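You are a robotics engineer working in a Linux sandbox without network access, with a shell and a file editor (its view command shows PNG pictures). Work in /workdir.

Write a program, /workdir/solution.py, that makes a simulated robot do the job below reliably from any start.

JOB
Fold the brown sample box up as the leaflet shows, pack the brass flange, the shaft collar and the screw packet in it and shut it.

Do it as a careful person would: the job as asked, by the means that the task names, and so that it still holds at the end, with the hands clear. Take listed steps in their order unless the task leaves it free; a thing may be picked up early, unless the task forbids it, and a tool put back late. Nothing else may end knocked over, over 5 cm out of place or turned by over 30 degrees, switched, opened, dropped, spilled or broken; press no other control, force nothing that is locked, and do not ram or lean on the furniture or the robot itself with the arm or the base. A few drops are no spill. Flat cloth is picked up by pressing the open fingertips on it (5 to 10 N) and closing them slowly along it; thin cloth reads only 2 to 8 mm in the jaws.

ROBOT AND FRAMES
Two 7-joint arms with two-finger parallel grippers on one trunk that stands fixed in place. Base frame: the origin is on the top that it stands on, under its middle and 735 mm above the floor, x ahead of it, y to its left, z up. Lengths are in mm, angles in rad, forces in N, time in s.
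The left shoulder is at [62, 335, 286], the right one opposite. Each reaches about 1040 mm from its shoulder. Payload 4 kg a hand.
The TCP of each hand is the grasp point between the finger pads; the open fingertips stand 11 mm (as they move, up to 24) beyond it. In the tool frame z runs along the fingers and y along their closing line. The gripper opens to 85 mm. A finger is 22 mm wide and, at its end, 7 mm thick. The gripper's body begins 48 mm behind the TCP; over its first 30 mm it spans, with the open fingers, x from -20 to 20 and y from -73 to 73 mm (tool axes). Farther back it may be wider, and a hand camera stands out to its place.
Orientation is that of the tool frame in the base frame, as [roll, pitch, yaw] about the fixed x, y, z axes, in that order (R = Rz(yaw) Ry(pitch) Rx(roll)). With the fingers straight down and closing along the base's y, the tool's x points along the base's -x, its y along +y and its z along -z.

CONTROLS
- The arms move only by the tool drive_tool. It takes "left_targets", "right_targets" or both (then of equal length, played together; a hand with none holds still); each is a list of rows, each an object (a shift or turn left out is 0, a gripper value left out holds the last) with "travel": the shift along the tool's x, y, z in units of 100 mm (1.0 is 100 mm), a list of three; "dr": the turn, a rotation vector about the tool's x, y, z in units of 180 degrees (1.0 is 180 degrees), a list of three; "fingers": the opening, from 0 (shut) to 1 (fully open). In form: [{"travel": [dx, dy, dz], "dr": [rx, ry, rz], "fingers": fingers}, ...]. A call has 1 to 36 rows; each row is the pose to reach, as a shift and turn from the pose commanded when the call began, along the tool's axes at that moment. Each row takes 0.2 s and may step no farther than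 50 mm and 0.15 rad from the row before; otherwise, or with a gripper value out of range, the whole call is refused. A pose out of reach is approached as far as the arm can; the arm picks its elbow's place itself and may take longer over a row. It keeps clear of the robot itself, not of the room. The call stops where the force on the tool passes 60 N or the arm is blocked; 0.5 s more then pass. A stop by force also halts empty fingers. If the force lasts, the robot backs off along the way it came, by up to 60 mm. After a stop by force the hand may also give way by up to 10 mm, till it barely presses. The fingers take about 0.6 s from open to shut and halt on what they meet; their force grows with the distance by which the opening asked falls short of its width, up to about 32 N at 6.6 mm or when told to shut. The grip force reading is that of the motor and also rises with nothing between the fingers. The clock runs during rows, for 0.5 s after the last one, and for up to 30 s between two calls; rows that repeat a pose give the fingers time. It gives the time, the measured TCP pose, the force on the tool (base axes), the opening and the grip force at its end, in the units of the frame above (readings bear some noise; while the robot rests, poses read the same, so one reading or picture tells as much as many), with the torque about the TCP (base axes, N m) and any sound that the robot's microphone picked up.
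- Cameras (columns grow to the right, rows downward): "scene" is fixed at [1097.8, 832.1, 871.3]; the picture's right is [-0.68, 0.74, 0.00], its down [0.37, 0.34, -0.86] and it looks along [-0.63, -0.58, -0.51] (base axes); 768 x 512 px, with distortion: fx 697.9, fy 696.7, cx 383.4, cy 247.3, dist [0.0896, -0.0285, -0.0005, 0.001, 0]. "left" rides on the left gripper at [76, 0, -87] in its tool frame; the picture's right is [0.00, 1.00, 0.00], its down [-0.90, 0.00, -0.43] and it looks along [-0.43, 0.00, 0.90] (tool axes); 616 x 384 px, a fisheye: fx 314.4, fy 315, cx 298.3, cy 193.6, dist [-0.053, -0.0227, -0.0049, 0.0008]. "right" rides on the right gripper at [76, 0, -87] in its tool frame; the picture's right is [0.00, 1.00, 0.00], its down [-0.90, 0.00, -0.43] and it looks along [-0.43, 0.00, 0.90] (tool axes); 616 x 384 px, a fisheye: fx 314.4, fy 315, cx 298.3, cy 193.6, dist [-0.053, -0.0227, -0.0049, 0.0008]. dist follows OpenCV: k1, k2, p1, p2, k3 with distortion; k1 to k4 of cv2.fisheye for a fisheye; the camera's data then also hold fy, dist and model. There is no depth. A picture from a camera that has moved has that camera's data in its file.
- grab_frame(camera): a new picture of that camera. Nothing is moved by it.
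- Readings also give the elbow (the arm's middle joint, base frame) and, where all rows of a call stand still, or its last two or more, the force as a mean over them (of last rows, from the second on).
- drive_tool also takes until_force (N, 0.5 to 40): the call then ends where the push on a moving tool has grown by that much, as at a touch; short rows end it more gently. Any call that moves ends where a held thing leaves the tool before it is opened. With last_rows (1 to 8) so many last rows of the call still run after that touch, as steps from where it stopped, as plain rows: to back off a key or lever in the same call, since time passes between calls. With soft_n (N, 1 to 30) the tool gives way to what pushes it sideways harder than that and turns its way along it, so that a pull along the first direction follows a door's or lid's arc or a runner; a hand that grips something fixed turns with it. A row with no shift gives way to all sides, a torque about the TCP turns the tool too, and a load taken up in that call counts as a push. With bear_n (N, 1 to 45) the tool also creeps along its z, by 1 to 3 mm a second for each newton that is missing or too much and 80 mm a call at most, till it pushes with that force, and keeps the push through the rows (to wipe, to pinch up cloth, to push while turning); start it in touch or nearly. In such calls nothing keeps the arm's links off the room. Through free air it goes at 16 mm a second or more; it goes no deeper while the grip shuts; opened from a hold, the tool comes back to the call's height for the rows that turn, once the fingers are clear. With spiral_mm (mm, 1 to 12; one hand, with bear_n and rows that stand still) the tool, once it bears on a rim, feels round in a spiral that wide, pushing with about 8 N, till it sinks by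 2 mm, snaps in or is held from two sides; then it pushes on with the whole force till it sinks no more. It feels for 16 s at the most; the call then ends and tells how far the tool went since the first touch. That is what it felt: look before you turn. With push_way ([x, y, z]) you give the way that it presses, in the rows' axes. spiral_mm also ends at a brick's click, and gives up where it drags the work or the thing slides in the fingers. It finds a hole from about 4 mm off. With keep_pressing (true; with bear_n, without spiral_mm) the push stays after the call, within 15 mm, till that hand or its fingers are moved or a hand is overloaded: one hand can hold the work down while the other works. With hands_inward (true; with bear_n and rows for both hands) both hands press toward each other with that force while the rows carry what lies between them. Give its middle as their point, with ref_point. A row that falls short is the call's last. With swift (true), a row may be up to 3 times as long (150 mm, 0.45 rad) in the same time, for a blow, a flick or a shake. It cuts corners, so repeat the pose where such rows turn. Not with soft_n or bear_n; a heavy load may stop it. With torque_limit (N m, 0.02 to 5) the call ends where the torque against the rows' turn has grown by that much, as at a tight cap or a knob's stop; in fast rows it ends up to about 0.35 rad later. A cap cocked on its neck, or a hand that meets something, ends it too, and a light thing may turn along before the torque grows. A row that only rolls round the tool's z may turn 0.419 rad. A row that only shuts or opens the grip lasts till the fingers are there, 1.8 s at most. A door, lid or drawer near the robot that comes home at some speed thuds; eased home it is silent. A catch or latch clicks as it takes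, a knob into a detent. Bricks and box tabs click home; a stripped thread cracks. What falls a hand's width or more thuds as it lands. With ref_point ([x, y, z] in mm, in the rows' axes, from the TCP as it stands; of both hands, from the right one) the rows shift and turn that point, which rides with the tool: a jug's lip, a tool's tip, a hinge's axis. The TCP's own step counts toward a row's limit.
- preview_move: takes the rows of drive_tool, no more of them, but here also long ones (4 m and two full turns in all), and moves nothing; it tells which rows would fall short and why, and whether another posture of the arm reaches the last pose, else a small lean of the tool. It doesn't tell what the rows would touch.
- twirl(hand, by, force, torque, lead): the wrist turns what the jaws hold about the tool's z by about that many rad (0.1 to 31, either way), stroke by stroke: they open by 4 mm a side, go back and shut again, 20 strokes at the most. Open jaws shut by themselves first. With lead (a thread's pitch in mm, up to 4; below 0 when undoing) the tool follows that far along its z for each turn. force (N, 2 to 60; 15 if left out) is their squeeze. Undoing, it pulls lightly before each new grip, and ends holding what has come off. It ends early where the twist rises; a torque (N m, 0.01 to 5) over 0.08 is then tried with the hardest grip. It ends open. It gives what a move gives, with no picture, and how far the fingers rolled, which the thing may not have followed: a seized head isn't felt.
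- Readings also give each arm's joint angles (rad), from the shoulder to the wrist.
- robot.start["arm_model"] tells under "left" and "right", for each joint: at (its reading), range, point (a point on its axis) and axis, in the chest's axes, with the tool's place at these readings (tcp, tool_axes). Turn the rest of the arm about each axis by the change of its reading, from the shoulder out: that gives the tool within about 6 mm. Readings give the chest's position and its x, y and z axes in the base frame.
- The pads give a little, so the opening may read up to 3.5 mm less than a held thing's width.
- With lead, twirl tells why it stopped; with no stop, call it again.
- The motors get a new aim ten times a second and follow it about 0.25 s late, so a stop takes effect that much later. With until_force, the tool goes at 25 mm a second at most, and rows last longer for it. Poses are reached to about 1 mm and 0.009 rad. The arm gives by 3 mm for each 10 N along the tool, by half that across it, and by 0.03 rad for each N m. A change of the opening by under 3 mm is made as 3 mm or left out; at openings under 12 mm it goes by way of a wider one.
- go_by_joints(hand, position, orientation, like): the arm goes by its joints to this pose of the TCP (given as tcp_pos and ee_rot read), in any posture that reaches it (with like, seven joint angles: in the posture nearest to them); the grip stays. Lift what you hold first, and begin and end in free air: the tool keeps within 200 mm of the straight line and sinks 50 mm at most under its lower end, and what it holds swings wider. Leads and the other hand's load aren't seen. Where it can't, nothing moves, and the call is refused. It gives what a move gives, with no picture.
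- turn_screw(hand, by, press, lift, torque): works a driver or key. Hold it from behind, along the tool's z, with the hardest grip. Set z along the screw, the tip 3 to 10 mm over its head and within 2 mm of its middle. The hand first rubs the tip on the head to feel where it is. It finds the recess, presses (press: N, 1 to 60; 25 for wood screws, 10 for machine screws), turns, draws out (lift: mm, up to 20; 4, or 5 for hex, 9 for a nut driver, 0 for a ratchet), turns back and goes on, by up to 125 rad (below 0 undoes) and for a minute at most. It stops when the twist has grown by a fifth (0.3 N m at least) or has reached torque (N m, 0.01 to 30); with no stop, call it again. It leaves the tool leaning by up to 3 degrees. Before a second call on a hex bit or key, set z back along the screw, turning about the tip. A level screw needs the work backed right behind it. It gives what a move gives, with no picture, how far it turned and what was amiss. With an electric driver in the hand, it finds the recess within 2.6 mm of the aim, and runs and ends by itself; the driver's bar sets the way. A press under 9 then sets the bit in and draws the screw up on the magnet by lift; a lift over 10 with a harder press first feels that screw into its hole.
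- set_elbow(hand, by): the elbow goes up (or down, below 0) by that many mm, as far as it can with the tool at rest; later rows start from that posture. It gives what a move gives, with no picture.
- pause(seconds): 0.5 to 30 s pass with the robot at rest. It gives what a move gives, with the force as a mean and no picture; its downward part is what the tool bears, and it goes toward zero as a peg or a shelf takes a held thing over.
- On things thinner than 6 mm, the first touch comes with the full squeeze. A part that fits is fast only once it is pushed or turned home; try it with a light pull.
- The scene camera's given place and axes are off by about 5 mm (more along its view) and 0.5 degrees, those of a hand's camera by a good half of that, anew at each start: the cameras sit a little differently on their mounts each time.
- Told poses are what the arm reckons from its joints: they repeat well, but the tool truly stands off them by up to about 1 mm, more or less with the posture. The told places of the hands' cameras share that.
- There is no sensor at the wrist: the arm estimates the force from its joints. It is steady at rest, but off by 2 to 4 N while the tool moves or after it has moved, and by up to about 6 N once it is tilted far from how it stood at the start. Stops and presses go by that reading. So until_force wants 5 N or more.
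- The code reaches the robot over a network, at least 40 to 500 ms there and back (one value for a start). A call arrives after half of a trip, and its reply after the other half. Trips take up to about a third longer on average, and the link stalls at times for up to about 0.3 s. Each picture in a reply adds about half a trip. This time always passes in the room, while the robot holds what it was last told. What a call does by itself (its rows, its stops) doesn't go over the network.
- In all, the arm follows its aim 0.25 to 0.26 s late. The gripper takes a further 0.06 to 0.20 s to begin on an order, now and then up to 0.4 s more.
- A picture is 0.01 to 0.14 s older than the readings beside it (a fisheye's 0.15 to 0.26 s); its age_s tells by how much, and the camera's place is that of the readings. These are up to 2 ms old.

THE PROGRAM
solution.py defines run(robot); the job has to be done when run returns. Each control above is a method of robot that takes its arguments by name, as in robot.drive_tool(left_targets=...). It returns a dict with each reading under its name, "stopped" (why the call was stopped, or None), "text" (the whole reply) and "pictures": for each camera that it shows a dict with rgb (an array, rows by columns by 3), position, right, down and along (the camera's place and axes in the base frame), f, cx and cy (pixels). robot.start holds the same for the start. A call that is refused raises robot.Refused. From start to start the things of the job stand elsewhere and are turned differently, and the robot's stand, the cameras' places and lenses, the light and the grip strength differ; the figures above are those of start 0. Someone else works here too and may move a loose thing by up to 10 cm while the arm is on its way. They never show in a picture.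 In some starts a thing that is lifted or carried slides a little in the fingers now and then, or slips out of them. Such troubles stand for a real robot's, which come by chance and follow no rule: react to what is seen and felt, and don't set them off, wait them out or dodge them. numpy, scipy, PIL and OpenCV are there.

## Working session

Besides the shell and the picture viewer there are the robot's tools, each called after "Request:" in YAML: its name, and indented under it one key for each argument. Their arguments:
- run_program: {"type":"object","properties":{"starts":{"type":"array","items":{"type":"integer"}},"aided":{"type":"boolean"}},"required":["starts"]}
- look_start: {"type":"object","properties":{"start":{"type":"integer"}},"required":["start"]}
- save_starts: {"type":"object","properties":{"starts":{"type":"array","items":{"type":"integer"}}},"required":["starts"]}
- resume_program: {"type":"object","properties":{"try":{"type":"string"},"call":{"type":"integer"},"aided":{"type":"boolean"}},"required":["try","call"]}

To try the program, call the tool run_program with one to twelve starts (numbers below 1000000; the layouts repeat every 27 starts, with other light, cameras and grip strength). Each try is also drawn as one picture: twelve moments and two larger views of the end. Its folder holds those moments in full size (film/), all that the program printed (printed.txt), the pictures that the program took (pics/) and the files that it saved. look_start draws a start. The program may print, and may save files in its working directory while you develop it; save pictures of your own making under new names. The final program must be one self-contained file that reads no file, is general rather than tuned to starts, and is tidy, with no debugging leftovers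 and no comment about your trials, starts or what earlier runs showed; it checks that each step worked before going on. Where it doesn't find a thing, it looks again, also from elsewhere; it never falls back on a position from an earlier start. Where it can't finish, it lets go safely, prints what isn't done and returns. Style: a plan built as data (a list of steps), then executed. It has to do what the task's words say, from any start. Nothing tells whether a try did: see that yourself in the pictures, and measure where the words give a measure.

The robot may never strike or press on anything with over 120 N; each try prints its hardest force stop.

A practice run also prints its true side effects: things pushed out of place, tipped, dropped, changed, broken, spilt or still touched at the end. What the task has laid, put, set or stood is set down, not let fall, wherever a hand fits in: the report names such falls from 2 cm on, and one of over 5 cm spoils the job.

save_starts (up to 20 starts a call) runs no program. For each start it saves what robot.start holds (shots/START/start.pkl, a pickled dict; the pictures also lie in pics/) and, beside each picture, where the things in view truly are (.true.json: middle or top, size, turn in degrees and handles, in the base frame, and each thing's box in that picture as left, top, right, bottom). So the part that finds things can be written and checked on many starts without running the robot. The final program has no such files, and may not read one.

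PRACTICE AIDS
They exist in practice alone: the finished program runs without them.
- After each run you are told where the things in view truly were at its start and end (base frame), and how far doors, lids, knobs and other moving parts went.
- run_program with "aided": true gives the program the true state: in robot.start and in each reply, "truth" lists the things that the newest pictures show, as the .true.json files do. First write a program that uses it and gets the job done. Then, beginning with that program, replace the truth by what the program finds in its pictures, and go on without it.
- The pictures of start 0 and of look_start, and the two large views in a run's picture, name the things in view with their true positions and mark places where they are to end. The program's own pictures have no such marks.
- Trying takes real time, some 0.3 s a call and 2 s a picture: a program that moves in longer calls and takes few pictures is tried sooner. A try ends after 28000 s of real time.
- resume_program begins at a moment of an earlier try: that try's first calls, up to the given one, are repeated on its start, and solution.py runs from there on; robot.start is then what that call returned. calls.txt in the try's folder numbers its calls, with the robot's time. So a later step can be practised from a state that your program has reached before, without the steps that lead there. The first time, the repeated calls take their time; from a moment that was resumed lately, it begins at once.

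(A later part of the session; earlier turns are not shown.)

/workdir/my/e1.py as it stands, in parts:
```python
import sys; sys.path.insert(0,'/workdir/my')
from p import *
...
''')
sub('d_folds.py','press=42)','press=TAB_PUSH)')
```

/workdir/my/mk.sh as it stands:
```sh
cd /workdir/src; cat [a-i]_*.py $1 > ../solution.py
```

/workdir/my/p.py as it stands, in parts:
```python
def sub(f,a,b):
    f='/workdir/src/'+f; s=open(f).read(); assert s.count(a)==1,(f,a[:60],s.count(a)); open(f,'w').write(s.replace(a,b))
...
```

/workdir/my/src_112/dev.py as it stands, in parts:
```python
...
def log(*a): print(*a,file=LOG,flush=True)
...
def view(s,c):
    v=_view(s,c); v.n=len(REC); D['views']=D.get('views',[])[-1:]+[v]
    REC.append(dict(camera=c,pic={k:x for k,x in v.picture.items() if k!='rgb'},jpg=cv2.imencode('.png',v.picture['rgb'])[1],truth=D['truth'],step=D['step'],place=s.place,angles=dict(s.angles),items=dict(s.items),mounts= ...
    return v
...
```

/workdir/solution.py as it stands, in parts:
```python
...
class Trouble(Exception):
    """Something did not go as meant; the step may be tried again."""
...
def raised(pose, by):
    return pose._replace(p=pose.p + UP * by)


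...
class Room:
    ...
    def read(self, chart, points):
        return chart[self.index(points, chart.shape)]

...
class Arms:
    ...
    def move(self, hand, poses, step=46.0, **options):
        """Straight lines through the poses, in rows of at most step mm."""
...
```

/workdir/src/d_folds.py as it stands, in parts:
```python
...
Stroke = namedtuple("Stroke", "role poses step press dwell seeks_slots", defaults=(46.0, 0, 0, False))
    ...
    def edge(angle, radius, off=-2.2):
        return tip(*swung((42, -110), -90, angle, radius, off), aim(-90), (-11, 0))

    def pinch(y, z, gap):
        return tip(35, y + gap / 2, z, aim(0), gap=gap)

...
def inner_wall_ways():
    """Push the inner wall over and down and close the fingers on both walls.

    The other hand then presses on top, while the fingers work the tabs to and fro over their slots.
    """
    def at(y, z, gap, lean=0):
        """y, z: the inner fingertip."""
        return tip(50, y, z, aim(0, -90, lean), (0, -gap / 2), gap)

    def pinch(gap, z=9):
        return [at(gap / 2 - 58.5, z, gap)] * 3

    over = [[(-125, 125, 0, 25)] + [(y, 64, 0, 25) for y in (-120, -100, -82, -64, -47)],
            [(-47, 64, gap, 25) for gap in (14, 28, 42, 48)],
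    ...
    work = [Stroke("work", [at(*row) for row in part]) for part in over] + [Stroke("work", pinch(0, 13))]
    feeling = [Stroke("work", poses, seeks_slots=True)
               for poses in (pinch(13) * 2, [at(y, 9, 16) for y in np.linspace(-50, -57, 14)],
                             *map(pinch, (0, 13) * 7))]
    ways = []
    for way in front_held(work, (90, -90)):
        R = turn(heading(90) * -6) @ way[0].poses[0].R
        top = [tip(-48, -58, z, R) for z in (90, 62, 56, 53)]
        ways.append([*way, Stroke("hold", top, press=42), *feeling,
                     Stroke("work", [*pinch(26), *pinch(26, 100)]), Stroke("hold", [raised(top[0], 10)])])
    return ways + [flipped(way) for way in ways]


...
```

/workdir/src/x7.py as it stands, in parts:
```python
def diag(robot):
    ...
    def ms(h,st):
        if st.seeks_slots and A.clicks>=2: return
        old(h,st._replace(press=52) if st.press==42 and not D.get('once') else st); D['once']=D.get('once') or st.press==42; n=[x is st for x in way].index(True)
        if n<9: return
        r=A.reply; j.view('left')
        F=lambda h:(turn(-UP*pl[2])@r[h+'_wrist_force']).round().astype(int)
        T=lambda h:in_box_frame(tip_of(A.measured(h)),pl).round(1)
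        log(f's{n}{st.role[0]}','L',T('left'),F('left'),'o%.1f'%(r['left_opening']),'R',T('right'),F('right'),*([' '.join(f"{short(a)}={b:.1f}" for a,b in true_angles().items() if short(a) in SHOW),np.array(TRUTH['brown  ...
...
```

Request:
resume_program:
  try: "113_start203"
  call: 217
  aided: true

```text
start 203: the program crashed; ended at 505 s after 12 calls; force stops 0; side effects: sample box front is still touched; sample box roll is still touched; sample box inner is still touched; picture: runs/121_start203/film.png
truly, at the start (base frame, mm): brown sample box middle [211.0, 14.0, 2.0], turned 83.0 degrees; brass flange middle [303.0, -251.0, 9.0], turned 180.0 degrees; brown sample box inside top [209.0, 14.0, 3.0], turned 83.0 degrees; shaft collar middle [155.0, -135.0, 9.0], turned -57.0 degrees; screw packet middle [175.0, 335.0, 9.0], turned 123.0 degrees; brown sample box right front ear middle [308.0, 102.0, 2.0], turned to -0.0 degrees (shut 90.0, open 0.0); brown sample box inner wall middle [345.0, -2.0, 2.0], turned to -0.0 degrees (shut 90.0, open 0.0); brown sample box wall top middle [320.0, 1.0, 2.0], turned to -0.0 degrees (shut 90.0, open 0.0); brown sample box front wall middle [294.0, 4.0, 2.0], turned to -0.0 degrees (shut 90.0, open 0.0); brown sample box right side middle [222.0, 113.0, 2.0], turned to -0.0 degrees (shut 90.0, open 0.0); brown sample box left front ear middle [285.0, -94.0, 2.0], turned to -0.0 degrees (shut 90.0, open 0.0); brown sample box right back ear middle [139.0, 122.0, 2.0], turned to 0.0 degrees (shut 90.0, open 0.0); brown sample box left side middle [199.0, -84.0, 2.0], turned to -0.0 degrees (shut 90.0, open 0.0); brown sample box back wall middle [127.0, 24.0, 2.0], turned to -0.0 degrees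 (shut 90.0, open 0.0)
truly, at the end (base frame, mm): brown sample box middle [281.0, 102.0, 3.0], turned 170.0 degrees; brass flange middle [290.0, -381.0, 9.0], turned -165.0 degrees; brown sample box inside top [280.0, 100.0, 5.0], turned 170.0 degrees; shaft collar middle [290.0, -479.0, 9.0], turned -57.0 degrees; screw packet middle [175.0, 335.0, 9.0], turned 123.0 degrees; brown sample box left front ear middle [337.0, 151.0, 25.0], turned to 89.9 degrees (shut 90.0, open 0.0); brown sample box right front ear middle [244.0, 167.0, 24.0], turned to 89.9 degrees (shut 90.0, open 0.0); brown sample box inner wall middle [290.0, 157.0, 29.0], turned to 121.5 degrees (shut 90.0, open 0.0); brown sample box front wall middle [291.0, 163.0, 25.0], turned to 90.6 degrees (shut 90.0, open 0.0); brown sample box wall top middle [290.0, 159.0, 50.0], turned to 57.7 degrees (shut 90.0, open 0.0); brown sample box left side middle [355.0, 89.0, 26.0], turned to 91.8 degrees (shut 90.0, open 0.0); brown sample box right side middle [206.0, 115.0, 25.0], turned to 92.0 degrees (shut 90.0, open 0.0); brown sample box left back ear middle [320.0, 35.0, 26.0], turned to 86.9 degrees (shut 90.0, open 0.0); brown sample box right back ear middle [221.0, 52.0, 25.0], turned to 86.8 degrees (shut 90.0, open 0.0); brown sample box back wall middle [266.0, 19.0, 4.0], turned to -0.2 degrees (shut 90.0, open 0.0); brown sample box left lid wing middle [340.0, -77.0, 5.0], turned to 0.1 degrees (shut 90.0, open 0.0)
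truly, parts that move: brown sample box right front ear turns from 90 (shut) to 0 (open) degrees: -0 at the start, -0 to 90.6 on the way, 89.9 at the end; brown sample box inner wall turns from 90 (shut) to 0 (open) degrees: -0 at the start, -0 to 137.5 on the way, 121.5 at the end; brown sample box wall top turns from 90 (shut) to 0 (open) degrees: -0 at the start, -0 to 57.7 on the way, 57.7 at the end; brown sample box front wall turns from 90 (shut) to 0 (open) degrees: -0 at the start, -0 to 90.8 on the way, 90.6 at the end; brown sample box right side turns from 90 (shut) to 0 (open) degrees: -0 at the start, -0 to 92 on the way, 92 at the end; brown sample box left front ear turns from 90 (shut) to 0 (open) degrees: -0 at the start, -0 to 90.6 on the way, 89.9 at the end; brown sample box right back ear turns from 90 (shut) to 0 (open) degrees: 0 at the start, 0 to 86.8 on the way, 86.8 at the end; brown sample box left side turns from 90 (shut) to 0 (open) degrees: -0 at the start, -0 to 91.8 on the way, 91.8 at the end
        ~~~~~~~~~~~~~~~~~~~~~~~~~~~~^^^^^^^^^^^^^
  File "solution.py", line 2007, in f
    r=getattr(s._r,n)(**k); D['calls']+=1; D['t']=r.get('t',D.get('t'))
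           ~~~~~~~~~~~~^^
Refused: 52 is not a number from 1 to 45

During handling of the above exception, another exception occurred:

Traceback (most recent call last):
  File "solution.py", line 2146, in run
    try: f(robot)
         ~^^^^^^^
  File "solution.py", line 2203, in diag
    j.make_stroke=ms; j.perform(hands,way[1:])
                      ~~~~~~~~~^^^^^^^^^^^^^^^
  File "solution.py", line 2082, in perform
    return _perform(s,hands,st)
  File "solution.py", line 1872, in perform
    self.make_stroke(hands[stroke.role], stroke)
    ~~~~~~~~~~~~~~~~^^^^^^^^^^^^^^^^^^^^^^^^^^^^
  File "solution.py", line 2197, in ms
    old(h,st._replace(press=52) if st.press==42 and not D.get('once') else st); D['once']=D.get('once') or st.press==42; n=[x is st for x in way].index(True)
    ~~~^^^^^^^^^^^^^^^^^^^^^^^^^^^^^^^^^^^^^^^^^^^^^^^^^^^^^^^^^^^^^^^^^^^^^^^
  File "solution.py", line 1885, in make_stroke
    arms.press(hand, stroke.press)
    ~~~~~~~~~~^^^^^^^^^^^^^^^^^^^^
  File "solution.py", line 1070, in press
    self.move(hand, [pose] * 6, bear_n=force, keep_pressing=True, push_way=(pose.R.T @ -UP).tolist())
    ~~~~~~~~~^^^^^^^^^^^^^^^^^^^^^^^^^^^^^^^^^^^^^^^^^^^^^^^^^^^^^^^^^^^^^^^^^^^^^^^^^^^^^^^^^^^^^^^^
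  File "solution.py", line 1044, in move
    self.move(hand, rows[self.drive(hand, rows[:36], options):], step, **options)
                         ~~~~~~~~~~^^^^^^^^^^^^^^^^^^^^^^^^^^
  File "solution.py", line 2074, in drive
    n=_drive(s,h,rows,o); m=s.measured(h); d=m.p-rows[-1].p; a=norm(Rotation.from_matrix(m.R.T@rows[-1].R).as_rotvec(degrees=True))
  File "solution.py", line 1052, in drive
    self.call("drive_tool", **{hand + "_targets": targets}, **options)
    ~~~~~~~~~^^^^^^^^^^^^^^^^^^^^^^^^^^^^^^^^^^^^^^^^^^^^^^^^^^^^^^^^^
  File "solution.py", line 1031, in call
    raise Trouble(f"{control} was refused: {refusal}")
<run_path>.Trouble: drive_tool was refused: 52 is not a number from 1 to 45
```

```bash
cd /workdir && cat runs/121_start203/log.txt | cut -c1-200 | grep -v elbows | head -40
```

```text
true [281. 102. 170.] rbe=87 rs=92 lbe=87 rfe=88 ls=92 fw=52 iw=23 lfe=88 wt=3
way 3 e 0.043679360080099344 est [281.8 101.6 170.1] err in box [-0.9  0.2  0. ] 0.1451259237498448
   STOP 6 drive_tool stopped in row 4 (left hand): the held thing left the tool; the commanded pose is now the 
  mine sync 10 right [  1.4  -0.9 -13.3] 0.7
```

```bash
cd /workdir && sed -i 's/press=52/press=45/' src/x7.py && cd src && cat [a-i]_*.py dev.py x7.py > ../solution.py
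```

```text
(no output)
```

Request:
resume_program:
  try: "113_start203"
  call: 217
  aided: true

```text
start 203: the program ran to its end; ended at 524 s after 24 calls; force stops 0; side effects: none; picture: runs/122_start203/film.png
truly, at the start (base frame, mm): brown sample box middle [211.0, 14.0, 2.0], turned 83.0 degrees; brass flange middle [303.0, -251.0, 9.0], turned 180.0 degrees; brown sample box inside top [209.0, 14.0, 3.0], turned 83.0 degrees; shaft collar middle [155.0, -135.0, 9.0], turned -57.0 degrees; screw packet middle [175.0, 335.0, 9.0], turned 123.0 degrees; brown sample box right front ear middle [308.0, 102.0, 2.0], turned to -0.0 degrees (shut 90.0, open 0.0); brown sample box inner wall middle [345.0, -2.0, 2.0], turned to -0.0 degrees (shut 90.0, open 0.0); brown sample box wall top middle [320.0, 1.0, 2.0], turned to -0.0 degrees (shut 90.0, open 0.0); brown sample box front wall middle [294.0, 4.0, 2.0], turned to -0.0 degrees (shut 90.0, open 0.0); brown sample box right side middle [222.0, 113.0, 2.0], turned to -0.0 degrees (shut 90.0, open 0.0); brown sample box left front ear middle [285.0, -94.0, 2.0], turned to -0.0 degrees (shut 90.0, open 0.0); brown sample box right back ear middle [139.0, 122.0, 2.0], turned to 0.0 degrees (shut 90.0, open 0.0); brown sample box left side middle [199.0, -84.0, 2.0], turned to -0.0 degrees (shut 90.0, open 0.0); brown sample box back wall middle [127.0, 24.0, 2.0], turned to -0.0 degrees (shut 90.0, open 0.0)
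truly, at the end (base frame, mm): brown sample box middle [280.0, 102.0, 2.0], turned 169.0 degrees; brass flange middle [290.0, -381.0, 9.0], turned -165.0 degrees; brown sample box inside top [280.0, 101.0, 3.0], turned 169.0 degrees; shaft collar middle [290.0, -479.0, 9.0], turned -57.0 degrees; screw packet middle [175.0, 335.0, 9.0], turned 123.0 degrees; brown sample box wall top middle [291.0, 160.0, 46.0], turned to 93.3 degrees (shut 90.0, open 0.0); brown sample box inner wall middle [290.0, 156.0, 24.0], turned to 85.8 degrees (shut 90.0, open 0.0); brown sample box front wall middle [292.0, 163.0, 24.0], turned to 89.4 degrees (shut 90.0, open 0.0); brown sample box right side middle [206.0, 117.0, 24.0], turned to 91.6 degrees (shut 90.0, open 0.0); brown sample box left side middle [355.0, 88.0, 24.0], turned to 91.7 degrees (shut 90.0, open 0.0); brown sample box right back ear middle [219.0, 53.0, 23.0], turned to 86.7 degrees (shut 90.0, open 0.0); brown sample box left back ear middle [319.0, 34.0, 23.0], turned to 86.7 degrees (shut 90.0, open 0.0); brown sample box back wall middle [264.0, 20.0, 2.0], turned to 0.0 degrees (shut 90.0, open 0.0); brown sample box right lid wing middle [162.0, -44.0, 2.0], turned to 0.8 degrees (shut 90.0, open 0.0); brown sample box lid middle [250.0, -58.0, 2.0], turned to -0.0 degrees (shut 90.0, open 0.0); brown sample box left lid wing middle [336.0, -77.0, 2.0], turned to 0.1 degrees (shut 90.0, open 0.0)
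truly, parts that move: brown sample box right front ear turns from 90 (shut) to 0 (open) degrees: -0 at the start, -0 to 91.4 on the way, 89.6 at the end; brown sample box inner wall turns from 90 (shut) to 0 (open) degrees: -0 at the start, -0 to 138 on the way, 85.8 at the end; brown sample box wall top turns from 90 (shut) to 0 (open) degrees: -0 at the start, -0 to 95.8 on the way, 93.3 at the end; brown sample box front wall turns from 90 (shut) to 0 (open) degrees: -0 at the start, -0 to 90.8 on the way, 89.4 at the end; brown sample box right side turns from 90 (shut) to 0 (open) degrees: -0 at the start, -0 to 92 on the way, 91.6 at the end; brown sample box left front ear turns from 90 (shut) to 0 (open) degrees: -0 at the start, -0 to 91.4 on the way, 89.6 at the end; brown sample box right back ear turns from 90 (shut) to 0 (open) degrees: 0 at the start, 0 to 86.8 on the way, 86.7 at the end; brown sample box left side turns from 90 (shut) to 0 (open) degrees: -0 at the start, -0 to 91.8 on the way, 91.7 at the end
```

```bash
cd /workdir && cat runs/122_start203/log.txt | cut -c1-200 | grep -v elbows | head -40
```

```text
true [281. 102. 170.] rbe=87 rs=92 lbe=87 rfe=88 ls=92 fw=52 iw=23 lfe=88 wt=3
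way 3 e 0.043679360080099344 est [281.8 101.6 170.1] err in box [-0.9  0.2  0. ] 0.1451259237498448
  mine sync 9 right [  1.3  -0.6 -14. ] 0.9
s9h L [-49.9 -59.5  10.5] [-2 -3 -9] o9.1 R [ 48.  -60.2  50.7] [ 2 11 44] fw=90.5 iw=119.2 wt=60.2 [281. 103.   3.]
s10w L [-49.2 -60.   10.6] [ 2 -5  3] o14.0 R [ 47.4 -63.2  49.9] [ 3  6 46] fw=89.7 iw=107.0 wt=70.7 [281. 103.   7.]
s11w L [-49.9 -64.2   9.7] [2 2 2] o16.9 R [ 47.3 -68.4  50.1] [-1 -3 44] fw=89.7 iw=107.0 wt=70.7 [282. 105.  12.]
s12w L [-49.8 -60.1   9.5] [ 1 -5  2] o9.6 R [ 47.5 -60.8  49.7] [ 3 10 47] fw=89.9 iw=109.6 wt=70.5 [281. 104.   3.]
   HEARD 19 heard: click, click
s13w L [-49.8 -60.4   9.4] [ 0 -6  2] o14.0 R [ 47.5 -63.3  47.3] [ 1  7 44] fw=89.5 iw=84.6 wt=95.8 [281. 104.   6.]
s26w L [-49.3 -58.9 100. ] [ 1 -1  0] o26.5 R [ 47.3 -68.3  47.2] [ 1 -1 44] fw=89.5 iw=84.6 wt=95.8 [281. 105.  13.]
s27h L [-49.4 -58.9  99.8] [1 0 0] o26.5 R [ 47.5 -55.2  69.8] [0 0 0] fw=89.4 iw=85.8 wt=93.3 [280. 102.   2.]
```

```bash
cd /workdir && python - <<'E'
import sys; sys.path.insert(0,'/workdir/my')
from p import *
sub('d_folds.py','''press=42), *feeling,
                     Stroke("work", [*pinch(26), *pinch(26, 100)]), Stroke("hold", [raised(top[0], 10)])])''',
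'''press=42), *feeling, Stroke("work", pinch(26)),
                     Stroke("hold", [raised(top[1], 6)]), Stroke("work", pinch(26, 100)),
                     Stroke("hold", [raised(top[0], 10)])])''')
sub('d_folds.py','''    The other hand then presses on top, while the fingers work the tabs to and fro over their slots.
''','''    The other hand then presses on top, while the fingers work the tabs to and fro over their slots.
    It eases off before they rise, since its push alone could roll the box over its front edge.
''')
s=open('/workdir/src/x7.py').read()
s=s.replace("        old(h,st._replace(press=45) if st.press==42 and not D.get('once') else st); D['once']=D.get('once') or st.press==42; n=",
"""        if st is way[11] and not D.get('once'):
            D['once']=1; old(h,st._replace(poses=st.poses[:5]))
            if not D.get('real'): A.move('right',[raised(A.told['right'],13.5)]); log('EMULATED STOP'); raise Trouble('passed its limit')
        old(h,st); n=""")
open('/workdir/src/x7.py','w').write(s)
E
cd src && cat [a-i]_*.py dev.py x7.py > ../solution.py
```

```text
(no output)
```

Request:
resume_program:
  try: "113_start203"
  call: 217
  aided: true

```text
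start 203: the program ran to its end; ended at 530 s after 33 calls; force stops 0; side effects: none; picture: runs/123_start203/film.png
truly, at the start (base frame, mm): brown sample box middle [211.0, 14.0, 2.0], turned 83.0 degrees; brass flange middle [303.0, -251.0, 9.0], turned 180.0 degrees; brown sample box inside top [209.0, 14.0, 3.0], turned 83.0 degrees; shaft collar middle [155.0, -135.0, 9.0], turned -57.0 degrees; screw packet middle [175.0, 335.0, 9.0], turned 123.0 degrees; brown sample box right front ear middle [308.0, 102.0, 2.0], turned to -0.0 degrees (shut 90.0, open 0.0); brown sample box inner wall middle [345.0, -2.0, 2.0], turned to -0.0 degrees (shut 90.0, open 0.0); brown sample box wall top middle [320.0, 1.0, 2.0], turned to -0.0 degrees (shut 90.0, open 0.0); brown sample box front wall middle [294.0, 4.0, 2.0], turned to -0.0 degrees (shut 90.0, open 0.0); brown sample box right side middle [222.0, 113.0, 2.0], turned to -0.0 degrees (shut 90.0, open 0.0); brown sample box left front ear middle [285.0, -94.0, 2.0], turned to -0.0 degrees (shut 90.0, open 0.0); brown sample box right back ear middle [139.0, 122.0, 2.0], turned to 0.0 degrees (shut 90.0, open 0.0); brown sample box left side middle [199.0, -84.0, 2.0], turned to -0.0 degrees (shut 90.0, open 0.0); brown sample box back wall middle [127.0, 24.0, 2.0], turned to -0.0 degrees (shut 90.0, open 0.0)
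truly, at the end (base frame, mm): brown sample box middle [278.0, 105.0, 2.0], turned 168.0 degrees; brass flange middle [290.0, -381.0, 9.0], turned -165.0 degrees; brown sample box inside top [277.0, 103.0, 3.0], turned 168.0 degrees; shaft collar middle [290.0, -479.0, 9.0], turned -57.0 degrees; screw packet middle [175.0, 335.0, 9.0], turned 123.0 degrees; brown sample box wall top middle [290.0, 162.0, 46.0], turned to 95.1 degrees (shut 90.0, open 0.0); brown sample box right side middle [204.0, 121.0, 24.0], turned to 91.6 degrees (shut 90.0, open 0.0); brown sample box inner wall middle [290.0, 159.0, 24.0], turned to 85.3 degrees (shut 90.0, open 0.0); brown sample box front wall middle [291.0, 165.0, 24.0], turned to 89.4 degrees (shut 90.0, open 0.0); brown sample box left side middle [352.0, 89.0, 24.0], turned to 91.6 degrees (shut 90.0, open 0.0); brown sample box right back ear middle [216.0, 58.0, 23.0], turned to 86.6 degrees (shut 90.0, open 0.0); brown sample box left back ear middle [314.0, 36.0, 23.0], turned to 86.6 degrees (shut 90.0, open 0.0); brown sample box back wall middle [260.0, 23.0, 2.0], turned to 0.0 degrees (shut 90.0, open 0.0); brown sample box right lid wing middle [156.0, -38.0, 2.0], turned to 0.8 degrees (shut 90.0, open 0.0); brown sample box lid middle [243.0, -54.0, 2.0], turned to 0.0 degrees (shut 90.0, open 0.0); brown sample box left lid wing middle [328.0, -76.0, 2.0], turned to 0.1 degrees (shut 90.0, open 0.0)
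truly, parts that move: brown sample box right front ear turns from 90 (shut) to 0 (open) degrees: -0 at the start, -0 to 90.7 on the way, 89.6 at the end; brown sample box inner wall turns from 90 (shut) to 0 (open) degrees: -0 at the start, -0 to 137 on the way, 85.3 at the end; brown sample box wall top turns from 90 (shut) to 0 (open) degrees: -0 at the start, -0 to 95.8 on the way, 95.1 at the end; brown sample box front wall turns from 90 (shut) to 0 (open) degrees: -0 at the start, -0 to 90.8 on the way, 89.4 at the end; brown sample box right side turns from 90 (shut) to 0 (open) degrees: -0 at the start, -0 to 92 on the way, 91.6 at the end; brown sample box left front ear turns from 90 (shut) to 0 (open) degrees: -0 at the start, -0 to 90.6 on the way, 89.6 at the end; brown sample box right back ear turns from 90 (shut) to 0 (open) degrees: 0 at the start, 0 to 86.8 on the way, 86.6 at the end; brown sample box left side turns from 90 (shut) to 0 (open) degrees: -0 at the start, -0 to 91.9 on the way, 91.6 at the end
The push on the front wall was stopped by force; pressing anew.
```

```bash
cd /workdir && cat runs/123_start203/log.txt | cut -c1-200 | grep -v elbows | head -40
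```

```text
true [281. 102. 170.] rbe=87 rs=92 lbe=87 rfe=88 ls=92 fw=52 iw=23 lfe=88 wt=3
way 3 e 0.043679360080099344 est [281.8 101.6 170.1] err in box [-0.9  0.2  0. ] 0.1451259237498448
  mine sync 9 right [  1.1  -1.6 -13.3] 0.9
s9h L [-50.  -59.7  10.7] [-2 -3 -8] o9.1 R [ 48.2 -61.3  50.9] [ 1 12 42] fw=90.5 iw=119.2 wt=60.3 [282. 103.   4.]
s10w L [-49.1 -58.4  10.8] [ 2 -2  5] o14.3 R [ 47.5 -62.5  49.9] [ 1  7 41] fw=89.3 iw=102.5 wt=71.5 [281. 103.   4.]
EMULATED STOP
s9h L [-49.6 -62.4   9.2] [ 1 -6  0] o17.9 R [ 48.2 -58.6  49.3] [ 3  9 42] fw=89.0 iw=98.5 wt=73.5 [281. 106.   6.]
s12w L [-49.5 -61.8   9.1] [ 0 -9  0] o9.6 R [ 48.2 -55.4  49.2] [ 3 15 43] fw=89.9 iw=109.8 wt=70.4 [280. 106.   3.]
s13w L [-49.9 -59.9   8.8] [ 1 -4  0] o13.5 R [ 48.1 -59.1  49.2] [ 3  8 42] fw=89.7 iw=106.8 wt=72.0 [278. 105.   6.]
   HEARD 24 heard: click, click
s14w L [-50.  -59.5   8.7] [ 0 -6  1] o9.9 R [ 48.2 -56.1  47.7] [ 3 11 42] fw=90.1 iw=97.7 wt=82.9 [278. 106.   3.]
s26w L [-49.8 -59.3   8.8] [ 2 -3  0] o26.0 R [ 47.7 -63.4  46.6] [ 0  3 40] fw=89.5 iw=84.7 wt=95.8 [279. 107.  12.]
s27h L [-50.  -58.5   8.6] [ 1 -2  0] o25.5 R [ 47.9 -56.5  47.4] [ 1  0 14] fw=89.4 iw=85.3 wt=95.2 [278. 106.   2.]
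s28w L [-49.8 -58.6 100.2] [ 1 -1  0] o25.5 R [ 48.  -56.6  47.5] [ 1  0 13] fw=89.4 iw=85.3 wt=95.1 [278. 106.   2.]
s29h L [-49.8 -58.6 100.1] [ 1 -1  0] o25.5 R [ 48.2 -54.4  72.3] [0 1 1] fw=89.4 iw=85.3 wt=95.1 [278. 105.   2.]
```

```bash
cd /workdir && grep -n "^FREE_AIR\|FREE_AIR =" src/*.py | head -2; python - <<'E'
import sys; sys.path.insert(0,'/workdir/my')
from p import *
sub('d_folds.py','Stroke("hold", [raised(top[1], 6)])','Stroke("hold", top[:1])')
sub('d_folds.py','It eases off before they rise','It lifts off before they rise')
s=open('/workdir/src/x7.py').read()
s=s.replace("if st is way[11] and not D.get('once'):","if False:").replace("r=A.reply; j.view('left')","r=A.reply; j.view('left') if n in (26,27,29) else 0")
open('/workdir/src/x7.py','w').write(s)
E
cd src && cat [a-i]_*.py dev.py x7.py > ../solution.py
```

```text
src/f_room.py:6:FREE_AIR = 80.0  # fingertips this high bear on nothing, so the hand is where it was told to be
```

Request:
resume_program:
  try: "113_start203"
  call: 217
  aided: true

```text
start 203: the program ran to its end; ended at 525 s after 25 calls; force stops 0; side effects: none; picture: runs/124_start203/film.png
truly, at the start (base frame, mm): brown sample box middle [211.0, 14.0, 2.0], turned 83.0 degrees; brass flange middle [303.0, -251.0, 9.0], turned 180.0 degrees; brown sample box inside top [209.0, 14.0, 3.0], turned 83.0 degrees; shaft collar middle [155.0, -135.0, 9.0], turned -57.0 degrees; screw packet middle [175.0, 335.0, 9.0], turned 123.0 degrees; brown sample box right front ear middle [308.0, 102.0, 2.0], turned to -0.0 degrees (shut 90.0, open 0.0); brown sample box inner wall middle [345.0, -2.0, 2.0], turned to -0.0 degrees (shut 90.0, open 0.0); brown sample box wall top middle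 [320.0, 1.0, 2.0], turned to -0.0 degrees (shut 90.0, open 0.0); brown sample box front wall middle [294.0, 4.0, 2.0], turned to -0.0 degrees (shut 90.0, open 0.0); brown sample box right side middle [222.0, 113.0, 2.0], turned to -0.0 degrees (shut 90.0, open 0.0); brown sample box left front ear middle [285.0, -94.0, 2.0], turned to -0.0 degrees (shut 90.0, open 0.0); brown sample box right back ear middle [139.0, 122.0, 2.0], turned to 0.0 degrees (shut 90.0, open 0.0); brown sample box left side middle [199.0, -84.0, 2.0], turned to -0.0 degrees (shut 90.0, open 0.0); brown sample box back wall middle [127.0, 24.0, 2.0], turned to -0.0 degrees (shut 90.0, open 0.0)
truly, at the end (base frame, mm): brown sample box middle [280.0, 101.0, 2.0], turned 170.0 degrees; brass flange middle [290.0, -381.0, 9.0], turned -165.0 degrees; brown sample box inside top [279.0, 99.0, 3.0], turned 170.0 degrees; shaft collar middle [290.0, -479.0, 9.0], turned -57.0 degrees; screw packet middle [175.0, 335.0, 9.0], turned 123.0 degrees; brown sample box wall top middle [290.0, 159.0, 46.0], turned to 93.4 degrees (shut 90.0, open 0.0); brown sample box front wall middle [291.0, 162.0, 24.0], turned to 89.4 degrees (shut 90.0, open 0.0); brown sample box inner wall middle [289.0, 155.0, 24.0], turned to 85.7 degrees (shut 90.0, open 0.0); brown sample box right side middle [205.0, 115.0, 24.0], turned to 91.7 degrees (shut 90.0, open 0.0); brown sample box left side middle [354.0, 88.0, 24.0], turned to 91.7 degrees (shut 90.0, open 0.0); brown sample box right back ear middle [219.0, 51.0, 23.0], turned to 86.7 degrees (shut 90.0, open 0.0); brown sample box left back ear middle [319.0, 33.0, 23.0], turned to 86.8 degrees (shut 90.0, open 0.0); brown sample box back wall middle [265.0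, 18.0, 2.0], turned to -0.1 degrees (shut 90.0, open 0.0); brown sample box right lid wing middle [163.0, -46.0, 2.0], turned to 0.8 degrees (shut 90.0, open 0.0); brown sample box lid middle [251.0, -60.0, 2.0], turned to 0.1 degrees (shut 90.0, open 0.0); brown sample box left lid wing middle [337.0, -78.0, 2.0], turned to 0.1 degrees (shut 90.0, open 0.0)
truly, parts that move: brown sample box right front ear turns from 90 (shut) to 0 (open) degrees: -0 at the start, -0 to 90.7 on the way, 89.6 at the end; brown sample box inner wall turns from 90 (shut) to 0 (open) degrees: -0 at the start, -0 to 137.9 on the way, 85.7 at the end; brown sample box wall top turns from 90 (shut) to 0 (open) degrees: -0 at the start, -0 to 95.8 on the way, 93.4 at the end; brown sample box front wall turns from 90 (shut) to 0 (open) degrees: -0 at the start, -0 to 90.8 on the way, 89.4 at the end; brown sample box right side turns from 90 (shut) to 0 (open) degrees: -0 at the start, -0 to 92 on the way, 91.7 at the end; brown sample box left front ear turns from 90 (shut) to 0 (open) degrees: -0 at the start, -0 to 90.6 on the way, 89.6 at the end; brown sample box right back ear turns from 90 (shut) to 0 (open) degrees: 0 at the start, 0 to 86.8 on the way, 86.7 at the end; brown sample box left side turns from 90 (shut) to 0 (open) degrees: -0 at the start, -0 to 91.9 on the way, 91.7 at the end
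```

```bash
cd /workdir && cat runs/124_start203/log.txt | cut -c1-200 | grep -v elbows | head -40
```

```text
true [281. 102. 170.] rbe=87 rs=92 lbe=87 rfe=88 ls=92 fw=52 iw=23 lfe=88 wt=3
way 3 e 0.043679360080099344 est [281.8 101.6 170.1] err in box [-0.9  0.2  0. ] 0.1451259237498448
   STOP 5 drive_tool stopped in row 2 (left hand): the held thing left the tool; the commanded pose is now the 
   STOP 7 drive_tool stopped in row 4 (left hand): the held thing left the tool; the commanded pose is now the 
  mine sync 11 right [  0.8  -1.4 -13.8] 0.8
s9h L [-50.4 -58.7  10. ] [ 0 -3 -7] o9.1 R [ 47.6 -60.6  50.6] [ 2 11 42] fw=51.8 iw=23.2 wt=3.2 [281. 102.   1.]
s10w L [-50.5 -59.4  10. ] [ 0 -3  2] o13.5 R [ 47.5 -63.2  49.9] [ 2  6 40] fw=51.8 iw=23.2 wt=3.2 [281. 102.   1.]
s11w L [-49.7 -62.9   9.3] [0 5 0] o17.2 R [ 47.6 -68.6  49.9] [-1 -3 40] fw=51.8 iw=23.2 wt=3.2 [281. 102.   1.]
s12w L [-49.8 -59.5   9.5] [ 0 -4 -1] o9.1 R [ 47.4 -60.1  49.7] [ 2 10 44] fw=51.8 iw=23.2 wt=3.2 [281. 102.   1.]
s13w L [-49.8 -60.    9.2] [ 0 -3  0] o13.5 R [ 47.3 -63.9  49.7] [ 0  5 40] fw=51.8 iw=23.2 wt=3.2 [281. 102.   1.]
   HEARD 18 heard: click, click
s14w L [-49.8 -59.1   9.2] [ 1 -4 -1] o9.6 R [ 47.5 -60.6  48.5] [ 2 10 42] fw=51.8 iw=23.2 wt=3.2 [281. 102.   1.]
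s26w L [-49.7 -58.4   9.3] [ 1 -2  1] o26.5 R [ 47.5 -65.7  47.4] [ 1  2 40] fw=89.5 iw=84.7 wt=95.8 [281. 104.  10.]
s27h L [-49.6 -58.4   9.2] [ 1 -3  1] o26.5 R [ 48.3 -55.4  62. ] [1 1 0] fw=89.4 iw=85.7 wt=93.4 [280. 101.   2.]
s28w L [-49.8 -58.4 100. ] [-1  0  0] o26.5 R [ 48.1 -55.9  62.4] [1 1 0] fw=89.4 iw=85.7 wt=93.4 [280. 101.   2.]
  mine sync 24 right [-0.   0.4  1.1] 0.5
s29h L [-49.8 -58.4  99.9] [-1  0  0] o26.5 R [ 48.1 -58.5 101.1] [ 1 -1  0] fw=89.4 iw=85.7 wt=93.4 [280. 101.   2.]
```

```bash
cd /workdir && sh my/mk.sh && mkdir -p my/src_125 && cp src/[a-i]_*.py my/src_125/ && cp solution.py my/solution_125.py && diff solution.py my/solution_113.py | grep -c '^[<>]'; awk 'length>115' solution.py | wc -l; python -c "import ast;ast.parse(open('solution.py').read())"; python -m pyflakes solution.py 2>&1 | head -5; grep -n "open(\|pickle\|truth\|LOG" solution.py | head; sed -n '/^def inner_wall_ways/,/^def back_wall_ways/p' solution.py | tail -14; md5sum solution.py
```

```text
31
0
python3.13: No module named pyflakes
    feeling = [Stroke("work", poses, seeks_slots=True)
               for poses in (pinch(13) * 2, [at(y, 9, 16) for y in np.linspace(-50, -57, 14)],
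                             *map(pinch, (0, 13) * 7))]
    ways = []
    for way in front_held(work, (90, -90)):
        R = turn(heading(90) * -6) @ way[0].poses[0].R
        top = [tip(-48, -58, z, R) for z in (90, 62, 56, 53)]
        ways.append([*way, Stroke("hold", top, press=42), *feeling, Stroke("work", pinch(26)),
                     Stroke("hold", top[:1]), Stroke("work", pinch(26, 100)),
                     Stroke("hold", [raised(top[0], 10)])])
    return ways + [flipped(way) for way in ways]


def back_wall_ways():
b6e582485ddb0c76cdcf25293ccaa641  solution.py
```

Request:
run_program:
  starts: [206,208,209,210,211,212]

```text
start 206: the program ran to its end; ended at 1049 s after 501 calls; force stops 0; side effects: none; picture: runs/125_start206/film.png
truly, at the start (base frame, mm): brown sample box middle [157.0, 58.0, 2.0], turned 108.0 degrees; brass flange middle [77.0, -240.0, 9.0], turned -173.0 degrees; brown sample box inside top [155.0, 58.0, 3.0], turned 108.0 degrees; shaft collar middle [213.0, -161.0, 9.0], turned 129.0 degrees; screw packet middle [199.0, 295.0, 9.0], turned -118.0 degrees; brown sample box inner wall middle [286.0, 100.0, 2.0], turned to 0.0 degrees (shut 90.0, open 0.0); brown sample box wall top middle [262.0, 92.0, 2.0], turned to -0.0 degrees (shut 90.0, open 0.0); brown sample box front wall middle [237.0, 84.0, 2.0], turned to -0.0 degrees (shut 90.0, open 0.0); brown sample box right front ear middle [209.0, 179.0, 2.0], turned to -0.0 degrees (shut 90.0, open 0.0); brown sample box left front ear middle [269.0, -9.0, 2.0], turned to -0.0 degrees (shut 90.0, open 0.0); brown sample box right side middle [126.0, 153.0, 2.0], turned to -0.0 degrees (shut 90.0, open 0.0); brown sample box left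 side middle [187.0, -36.0, 2.0], turned to -0.0 degrees (shut 90.0, open 0.0)
truly, at the end (base frame, mm): brown sample box middle [248.0, -36.0, 2.0], turned 119.0 degrees; brown sample box inside top [247.0, -37.0, 3.0], turned 119.0 degrees; folded blue t-shirt middle [168.0, 814.0, 29.0], turned 91.0 degrees
truly, parts that move: brown sample box inner wall turns from 90 (shut) to 0 (open) degrees: 0 at the start, 0 to 138.5 on the way, 87.1 at the end; brown sample box wall top turns from 90 (shut) to 0 (open) degrees: -0 at the start, -0.7 to 95.8 on the way, 92 at the end; brown sample box front wall turns from 90 (shut) to 0 (open) degrees: -0 at the start, -0 to 90.7 on the way, 89.4 at the end; brown sample box right front ear turns from 90 (shut) to 0 (open) degrees: -0 at the start, -56 to 166.2 on the way, 89.6 at the end; brown sample box left front ear turns from 90 (shut) to 0 (open) degrees: -0 at the start, -53.7 to 164 on the way, 89.6 at the end; brown sample box right side turns from 90 (shut) to 0 (open) degrees: -0 at the start, -0 to 153.6 on the way, 90.8 at the end; brown sample box left side turns from 90 (shut) to 0 (open) degrees: -0 at the start, -0 to 153 on the way, 90.4 at the end; brown sample box back wall turns from 90 (shut) to 0 (open) degrees: -0 at the start, -1.4 to 91.2 on the way, 88 at the end
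Trying to pack the shaft collar: the shaft collar is not rightly in the fingers.
The box is folded, packed and shut.

start 208: the program ran to its end; ended at 1018 s after 504 calls; force stops 0; side effects: none; picture: runs/125_start208/film.png
truly, at the start (base frame, mm): brown sample box middle [82.0, -190.0, 2.0], turned 95.0 degrees; brass flange middle [155.0, -334.0, 9.0], turned 129.0 degrees; brown sample box inside top [80.0, -190.0, 3.0], turned 95.0 degrees; shaft collar middle [251.0, -347.0, 9.0], turned 70.0 degrees; screw packet middle [238.0, 190.0, 9.0], turned 24.0 degrees; brown sample box left front ear middle [177.0, -281.0, 2.0], turned to -0.0 degrees (shut 90.0, open 0.0); brown sample box inner wall middle [217.0, -178.0, 2.0], turned to 0.0 degrees (shut 90.0, open 0.0)
truly, at the end (base frame, mm): brown sample box inside top [243.0, -38.0, 3.0], turned 119.0 degrees; folded blue t-shirt middle [168.0, 714.0, 29.0], turned 91.0 degrees; folded blue t-shirt middle [161.0, 722.0, 9.0], turned 89.0 degrees
truly, parts that move: brown sample box left front ear turns from 90 (shut) to 0 (open) degrees: -0 at the start, -57.2 to 165.8 on the way, 89.6 at the end; brown sample box inner wall turns from 90 (shut) to 0 (open) degrees: 0 at the start, -3.3 to 109.3 on the way, 85.8 at the end; brown sample box right front ear turns from 90 (shut) to 0 (open) degrees: -0 at the start, -35.9 to 167.7 on the way, 89.6 at the end; brown sample box wall top turns from 90 (shut) to 0 (open) degrees: -0 at the start, -0.2 to 95.8 on the way, 93.3 at the end; brown sample box front wall turns from 90 (shut) to 0 (open) degrees: -0 at the start, -0.2 to 90.6 on the way, 89.4 at the end; brown sample box right side turns from 90 (shut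) to 0 (open) degrees: -0 at the start, -0 to 148.3 on the way, 89.7 at the end; brown sample box left side turns from 90 (shut) to 0 (open) degrees: -0 at the start, -0 to 154 on the way, 90.5 at the end; brown sample box back wall turns from 90 (shut) to 0 (open) degrees: -0 at the start, -1.2 to 91.2 on the way, 87.5 at the end
The box is folded, packed and shut.

start 209: the program ran to its end; ended at 1041 s after 480 calls; force stops 1, the hardest at 63 N; side effects: none; picture: runs/125_start209/film.png
truly, at the start (base frame, mm): brown sample box middle [234.0, -3.0, 2.0], turned 85.0 degrees; brass flange middle [256.0, -243.0, 9.0], turned 132.0 degrees; brown sample box inside top [232.0, -3.0, 3.0], turned 85.0 degrees; shaft collar middle [142.0, -176.0, 9.0], turned -160.0 degrees; screw packet middle [85.0, 182.0, 9.0], turned 123.0 degrees; brown sample box right front ear middle [329.0, 87.0, 2.0], turned to -0.0 degrees (shut 90.0, open 0.0); brown sample box inner wall middle [369.0, -16.0, 2.0], turned to -0.0 degrees (shut 90.0, open 0.0); brown sample box wall top middle [344.0, -13.0, 2.0], turned to -0.0 degrees (shut 90.0, open 0.0); brown sample box front wall middle [318.0, -11.0, 2.0], turned to -0.0 degrees (shut 90.0, open 0.0); brown sample box right side middle [243.0, 95.0, 2.0], turned to -0.0 degrees (shut 90.0, open 0.0); brown sample box left front ear middle [311.0, -110.0, 2.0], turned to -0.0 degrees (shut 90.0, open 0.0); brown sample box right back ear middle [160.0, 103.0, 2.0], turned to 0.0 degrees (shut 90.0, open 0.0); brown sample box left side middle [225.0, -102.0, 2.0], turned to -0.0 degrees (shut 90.0, open 0.0); brown sample box back wall middle [150.0, 4.0, 2.0], turned to -0.0 degrees (shut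 90.0, open 0.0)
truly, at the end (base frame, mm): brown sample box inside top [246.0, -37.0, 3.0], turned 119.0 degrees; folded blue t-shirt middle [168.0, 814.0, 29.0], turned 91.0 degrees
truly, parts that move: brown sample box right front ear turns from 90 (shut) to 0 (open) degrees: -0 at the start, -53.3 to 166.1 on the way, 89.6 at the end; brown sample box inner wall turns from 90 (shut) to 0 (open) degrees: -0 at the start, -1.1 to 134.3 on the way, 86.9 at the end; brown sample box wall top turns from 90 (shut) to 0 (open) degrees: -0 at the start, -0 to 95.8 on the way, 92.1 at the end; brown sample box front wall turns from 90 (shut) to 0 (open) degrees: -0 at the start, -0 to 90.7 on the way, 89.4 at the end; brown sample box right side turns from 90 (shut) to 0 (open) degrees: -0 at the start, -0 to 152.9 on the way, 90.9 at the end; brown sample box left front ear turns from 90 (shut) to 0 (open) degrees: -0 at the start, -55.7 to 165.1 on the way, 89.6 at the end; brown sample box right back ear turns from 90 (shut) to 0 (open) degrees: 0 at the start, -53.3 to 166.4 on the way, 89.4 at the end; brown sample box left side turns from 90 (shut) to 0 (open) degrees: -0 at the start, -0 to 153.6 on the way, 90.7 at the end
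Trying to fold the right side: the screw packet is not rightly in the fingers.
Trying to pack the screw packet: the left hand was stopped: stopped in row 5 (right hand): the force on the tool passed its limit at 63 N (the readings are from after the stop) (hand on the other arm); the commanded pose is now the measured one.
The box is folded, packed and shut.

start 210: the program ran to its end; ended at 606 s after 260 calls; force stops 0; side effects: none; picture: runs/125_start210/film.png
truly, at the start (base frame, mm): brown sample box middle [151.0, 53.0, 2.0], turned 109.0 degrees; brass flange middle [304.0, -223.0, 9.0], turned 86.0 degrees; brown sample box inside top [150.0, 52.0, 3.0], turned 109.0 degrees; shaft collar middle [366.0, -55.0, 9.0], turned -151.0 degrees; screw packet middle [210.0, 301.0, 9.0], turned 135.0 degrees; brown sample box left front ear middle [266.0, -12.0, 2.0], turned to -0.0 degrees (shut 90.0, open 0.0); brown sample box inner wall middle [279.0, 98.0, 2.0], turned to 0.0 degrees (shut 90.0, open 0.0); brown sample box wall top middle [255.0, 89.0, 2.0], turned to -0.0 degrees (shut 90.0, open 0.0); brown sample box left side middle [184.0, -41.0, 2.0], turned to -0.0 degrees (shut 90.0, open 0.0); brown sample box front wall middle [231.0, 81.0, 2.0], turned to -0.0 degrees (shut 90.0, open 0.0); brown sample box left back ear middle [105.0, -69.0, 2.0], turned to 0.0 degrees (shut 90.0, open 0.0); brown sample box right front ear middle [200.0, 175.0, 2.0], turned to -0.0 degrees (shut 90.0, open 0.0)
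truly, at the end (base frame, mm): brown sample box middle [151.0, 53.0, 2.0], turned 109.0 degrees; brass flange middle [304.0, -223.0, 9.0], turned 86.0 degrees; brown sample box inside top [150.0, 52.0, 3.0], turned 109.0 degrees; shaft collar middle [343.0, -74.0, 20.0], turned -59.0 degrees; screw packet middle [210.0, 301.0, 9.0], turned 135.0 degrees
truly, parts that move: brown sample box left front ear turns from 90 (shut) to 0 (open) degrees: -0 at the start, -0 to -0 on the way, -0 at the end; brown sample box inner wall turns from 90 (shut) to 0 (open) degrees: 0 at the start, 0 to 0 on the way, 0 at the end; brown sample box wall top turns from 90 (shut) to 0 (open) degrees: -0 at the start, -0 to -0 on the way, -0 at the end; brown sample box left side turns from 90 (shut) to 0 (open) degrees: -0 at the start, -0 to -0 on the way, -0 at the end; brown sample box front wall turns from 90 (shut) to 0 (open) degrees: -0 at the start, -0 to -0 on the way, -0 at the end; brown sample box left back ear turns from 90 (shut) to 0 (open) degrees: 0 at the start, 0 to 0 on the way, 0 at the end; brown sample box right front ear turns from 90 (shut) to 0 (open) degrees: -0 at the start, -0 to -0 on the way, -0 at the end; brown sample box right side turns from 90 (shut) to 0 (open) degrees: -0 at the start, -0 to -0 on the way, -0 at the end
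Trying to fold the right side: the shaft collar is not rightly in the fingers.
Trying to fold the right side: the shaft collar is not to be seen.
Trying to fold the right side: the shaft collar is not to be seen.
Trying to fold the right side: the shaft collar is not to be seen.
Trying to fold the right side: the shaft collar is not to be seen.
Trying to fold the right side: the shaft collar is not to be seen.
Trying to fold the right side: the shaft collar is not to be seen.
Trying to fold the right side: the shaft collar is not to be seen.
Not done: fold the right side; fold the left side; fold the right front ear; fold the left front ear; fold the right back ear; fold the left back ear; fold the front wall; fold the inner wall; fold the back wall; fold the right lid wing; fold the left lid wing; fold the lid flap; set the box back on its floor; bring the tray within reach; pack the brass flange; pack the shaft collar; pack the screw packet; shut the lid; take the hands away

start 211: the program ran to its end; ended at 1078 s after 486 calls; force stops 0; side effects: none; picture: runs/125_start211/film.png
truly, at the start (base frame, mm): brown sample box middle [132.0, -32.0, 2.0], turned -97.0 degrees; brass flange middle [8.0, 232.0, 9.0], turned -176.0 degrees; brown sample box inside top [134.0, -32.0, 3.0], turned -97.0 degrees; shaft collar middle [147.0, 130.0, 9.0], turned 36.0 degrees; screw packet middle [98.0, -224.0, 9.0], turned -134.0 degrees; brown sample box lid flap middle [368.0, -60.0, 2.0], turned to 0.0 degrees (shut 90.0, open 0.0); brown sample box right lid wing middle [287.0, -139.0, 2.0], turned to 0.0 degrees (shut 90.0, open 0.0); brown sample box lid middle [295.0, -51.0, 2.0], turned to -0.0 degrees (shut 90.0, open 0.0); brown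 sample box left lid wing middle [308.0, 36.0, 2.0], turned to 0.0 degrees (shut 90.0, open 0.0); brown sample box right back ear middle [204.0, -140.0, 2.0], turned to 0.0 degrees (shut 90.0, open 0.0); brown sample box back wall middle [216.0, -42.0, 2.0], turned to -0.0 degrees (shut 90.0, open 0.0); leaflet middle [338.0, -448.0, 133.0], turned -89.0 degrees; brown sample box left back ear middle [227.0, 56.0, 2.0], turned to 0.0 degrees (shut 90.0, open 0.0); brown sample box right side middle [121.0, -131.0, 2.0], turned to -0.0 degrees (shut 90.0, open 0.0); brown sample box left side middle [144.0, 66.0, 2.0], turned to -0.0 degrees (shut 90.0, open 0.0)
truly, at the end (base frame, mm): brown sample box middle [247.0, -37.0, 2.0], turned 120.0 degrees; brown sample box inside top [245.0, -38.0, 3.0], turned 120.0 degrees; leaflet middle [338.0, -448.0, 133.0], turned -89.0 degrees
truly, parts that move: brown sample box lid flap turns from 90 (shut) to 0 (open) degrees: 0 at the start, 0 to 136.9 on the way, 87.3 at the end; brown sample box right lid wing turns from 90 (shut) to 0 (open) degrees: 0 at the start, 0 to 163.7 on the way, 89.6 at the end; brown sample box lid turns from 90 (shut) to 0 (open) degrees: -0 at the start, -0.7 to 92.1 on the way, 92.1 at the end; brown sample box left lid wing turns from 90 (shut) to 0 (open) degrees: 0 at the start, 0 to 168 on the way, 91.8 at the end; brown sample box right back ear turns from 90 (shut) to 0 (open) degrees: 0 at the start, -33.4 to 166.1 on the way, 89.4 at the end; brown sample box back wall turns from 90 (shut) to 0 (open) degrees: -0 at the start, -1.2 to 90.9 on the way, 87.1 at the end; brown sample box left back ear turns from 90 (shut) to 0 (open) degrees: 0 at the start, -59.3 to 165.2 on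 the way, 89.4 at the end; brown sample box right side turns from 90 (shut) to 0 (open) degrees: -0 at the start, -0 to 147.8 on the way, 89.8 at the end
The box is folded, packed and shut.

start 212: the program ran to its end; ended at 1011 s after 464 calls; force stops 0; side effects: none; picture: runs/125_start212/film.png
truly, at the start (base frame, mm): brown sample box middle [211.0, -60.0, 2.0], turned 77.0 degrees; brass flange middle [200.0, -281.0, 9.0], turned -177.0 degrees; brown sample box inside top [210.0, -60.0, 3.0], turned 77.0 degrees; shaft collar middle [158.0, -194.0, 9.0], turned -60.0 degrees; screw packet middle [114.0, 215.0, 9.0], turned 27.0 degrees; brown sample box inner wall middle [343.0, -91.0, 2.0], turned to -0.0 degrees (shut 90.0, open 0.0); brown sample box wall top middle [318.0, -85.0, 2.0], turned to -0.0 degrees (shut 90.0, open 0.0); brown sample box right front ear middle [318.0, 16.0, 2.0], turned to -0.0 degrees (shut 90.0, open 0.0); brown sample box front wall middle [293.0, -79.0, 2.0], turned to -0.0 degrees (shut 90.0, open 0.0); brown sample box left front ear middle [273.0, -176.0, 2.0], turned to -0.0 degrees (shut 90.0, open 0.0); brown sample box right side middle [234.0, 36.0, 2.0], turned to -0.0 degrees (shut 90.0, open 0.0)
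truly, at the end (base frame, mm): brown sample box inside top [246.0, -38.0, 3.0], turned 119.0 degrees; folded blue t-shirt middle [168.0, 814.0, 29.0], turned 91.0 degrees
truly, parts that move: brown sample box inner wall turns from 90 (shut) to 0 (open) degrees: -0 at the start, -0 to 137.6 on the way, 87.2 at the end; brown sample box wall top turns from 90 (shut) to 0 (open) degrees: -0 at the start, -0 to 95.8 on the way, 91.9 at the end; brown sample box right front ear turns from 90 (shut) to 0 (open) degrees: -0 at the start, -55 to 166.5 on the way, 89.6 at the end; brown sample box front wall turns from 90 (shut) to 0 (open) degrees: -0 at the start, -0 to 90.7 on the way, 89.4 at the end; brown sample box left front ear turns from 90 (shut) to 0 (open) degrees: -0 at the start, -60.8 to 164.9 on the way, 89.6 at the end; brown sample box right side turns from 90 (shut) to 0 (open) degrees: -0 at the start, -0 to 153.4 on the way, 90.9 at the end; brown sample box right back ear turns from 90 (shut) to 0 (open) degrees: 0 at the start, -55 to 165.9 on the way, 89.4 at the end; brown sample box back wall turns from 90 (shut) to 0 (open) degrees: -0 at the start, -1.9 to 91 on the way, 87.3 at the end
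The box is folded, packed and shut.
```

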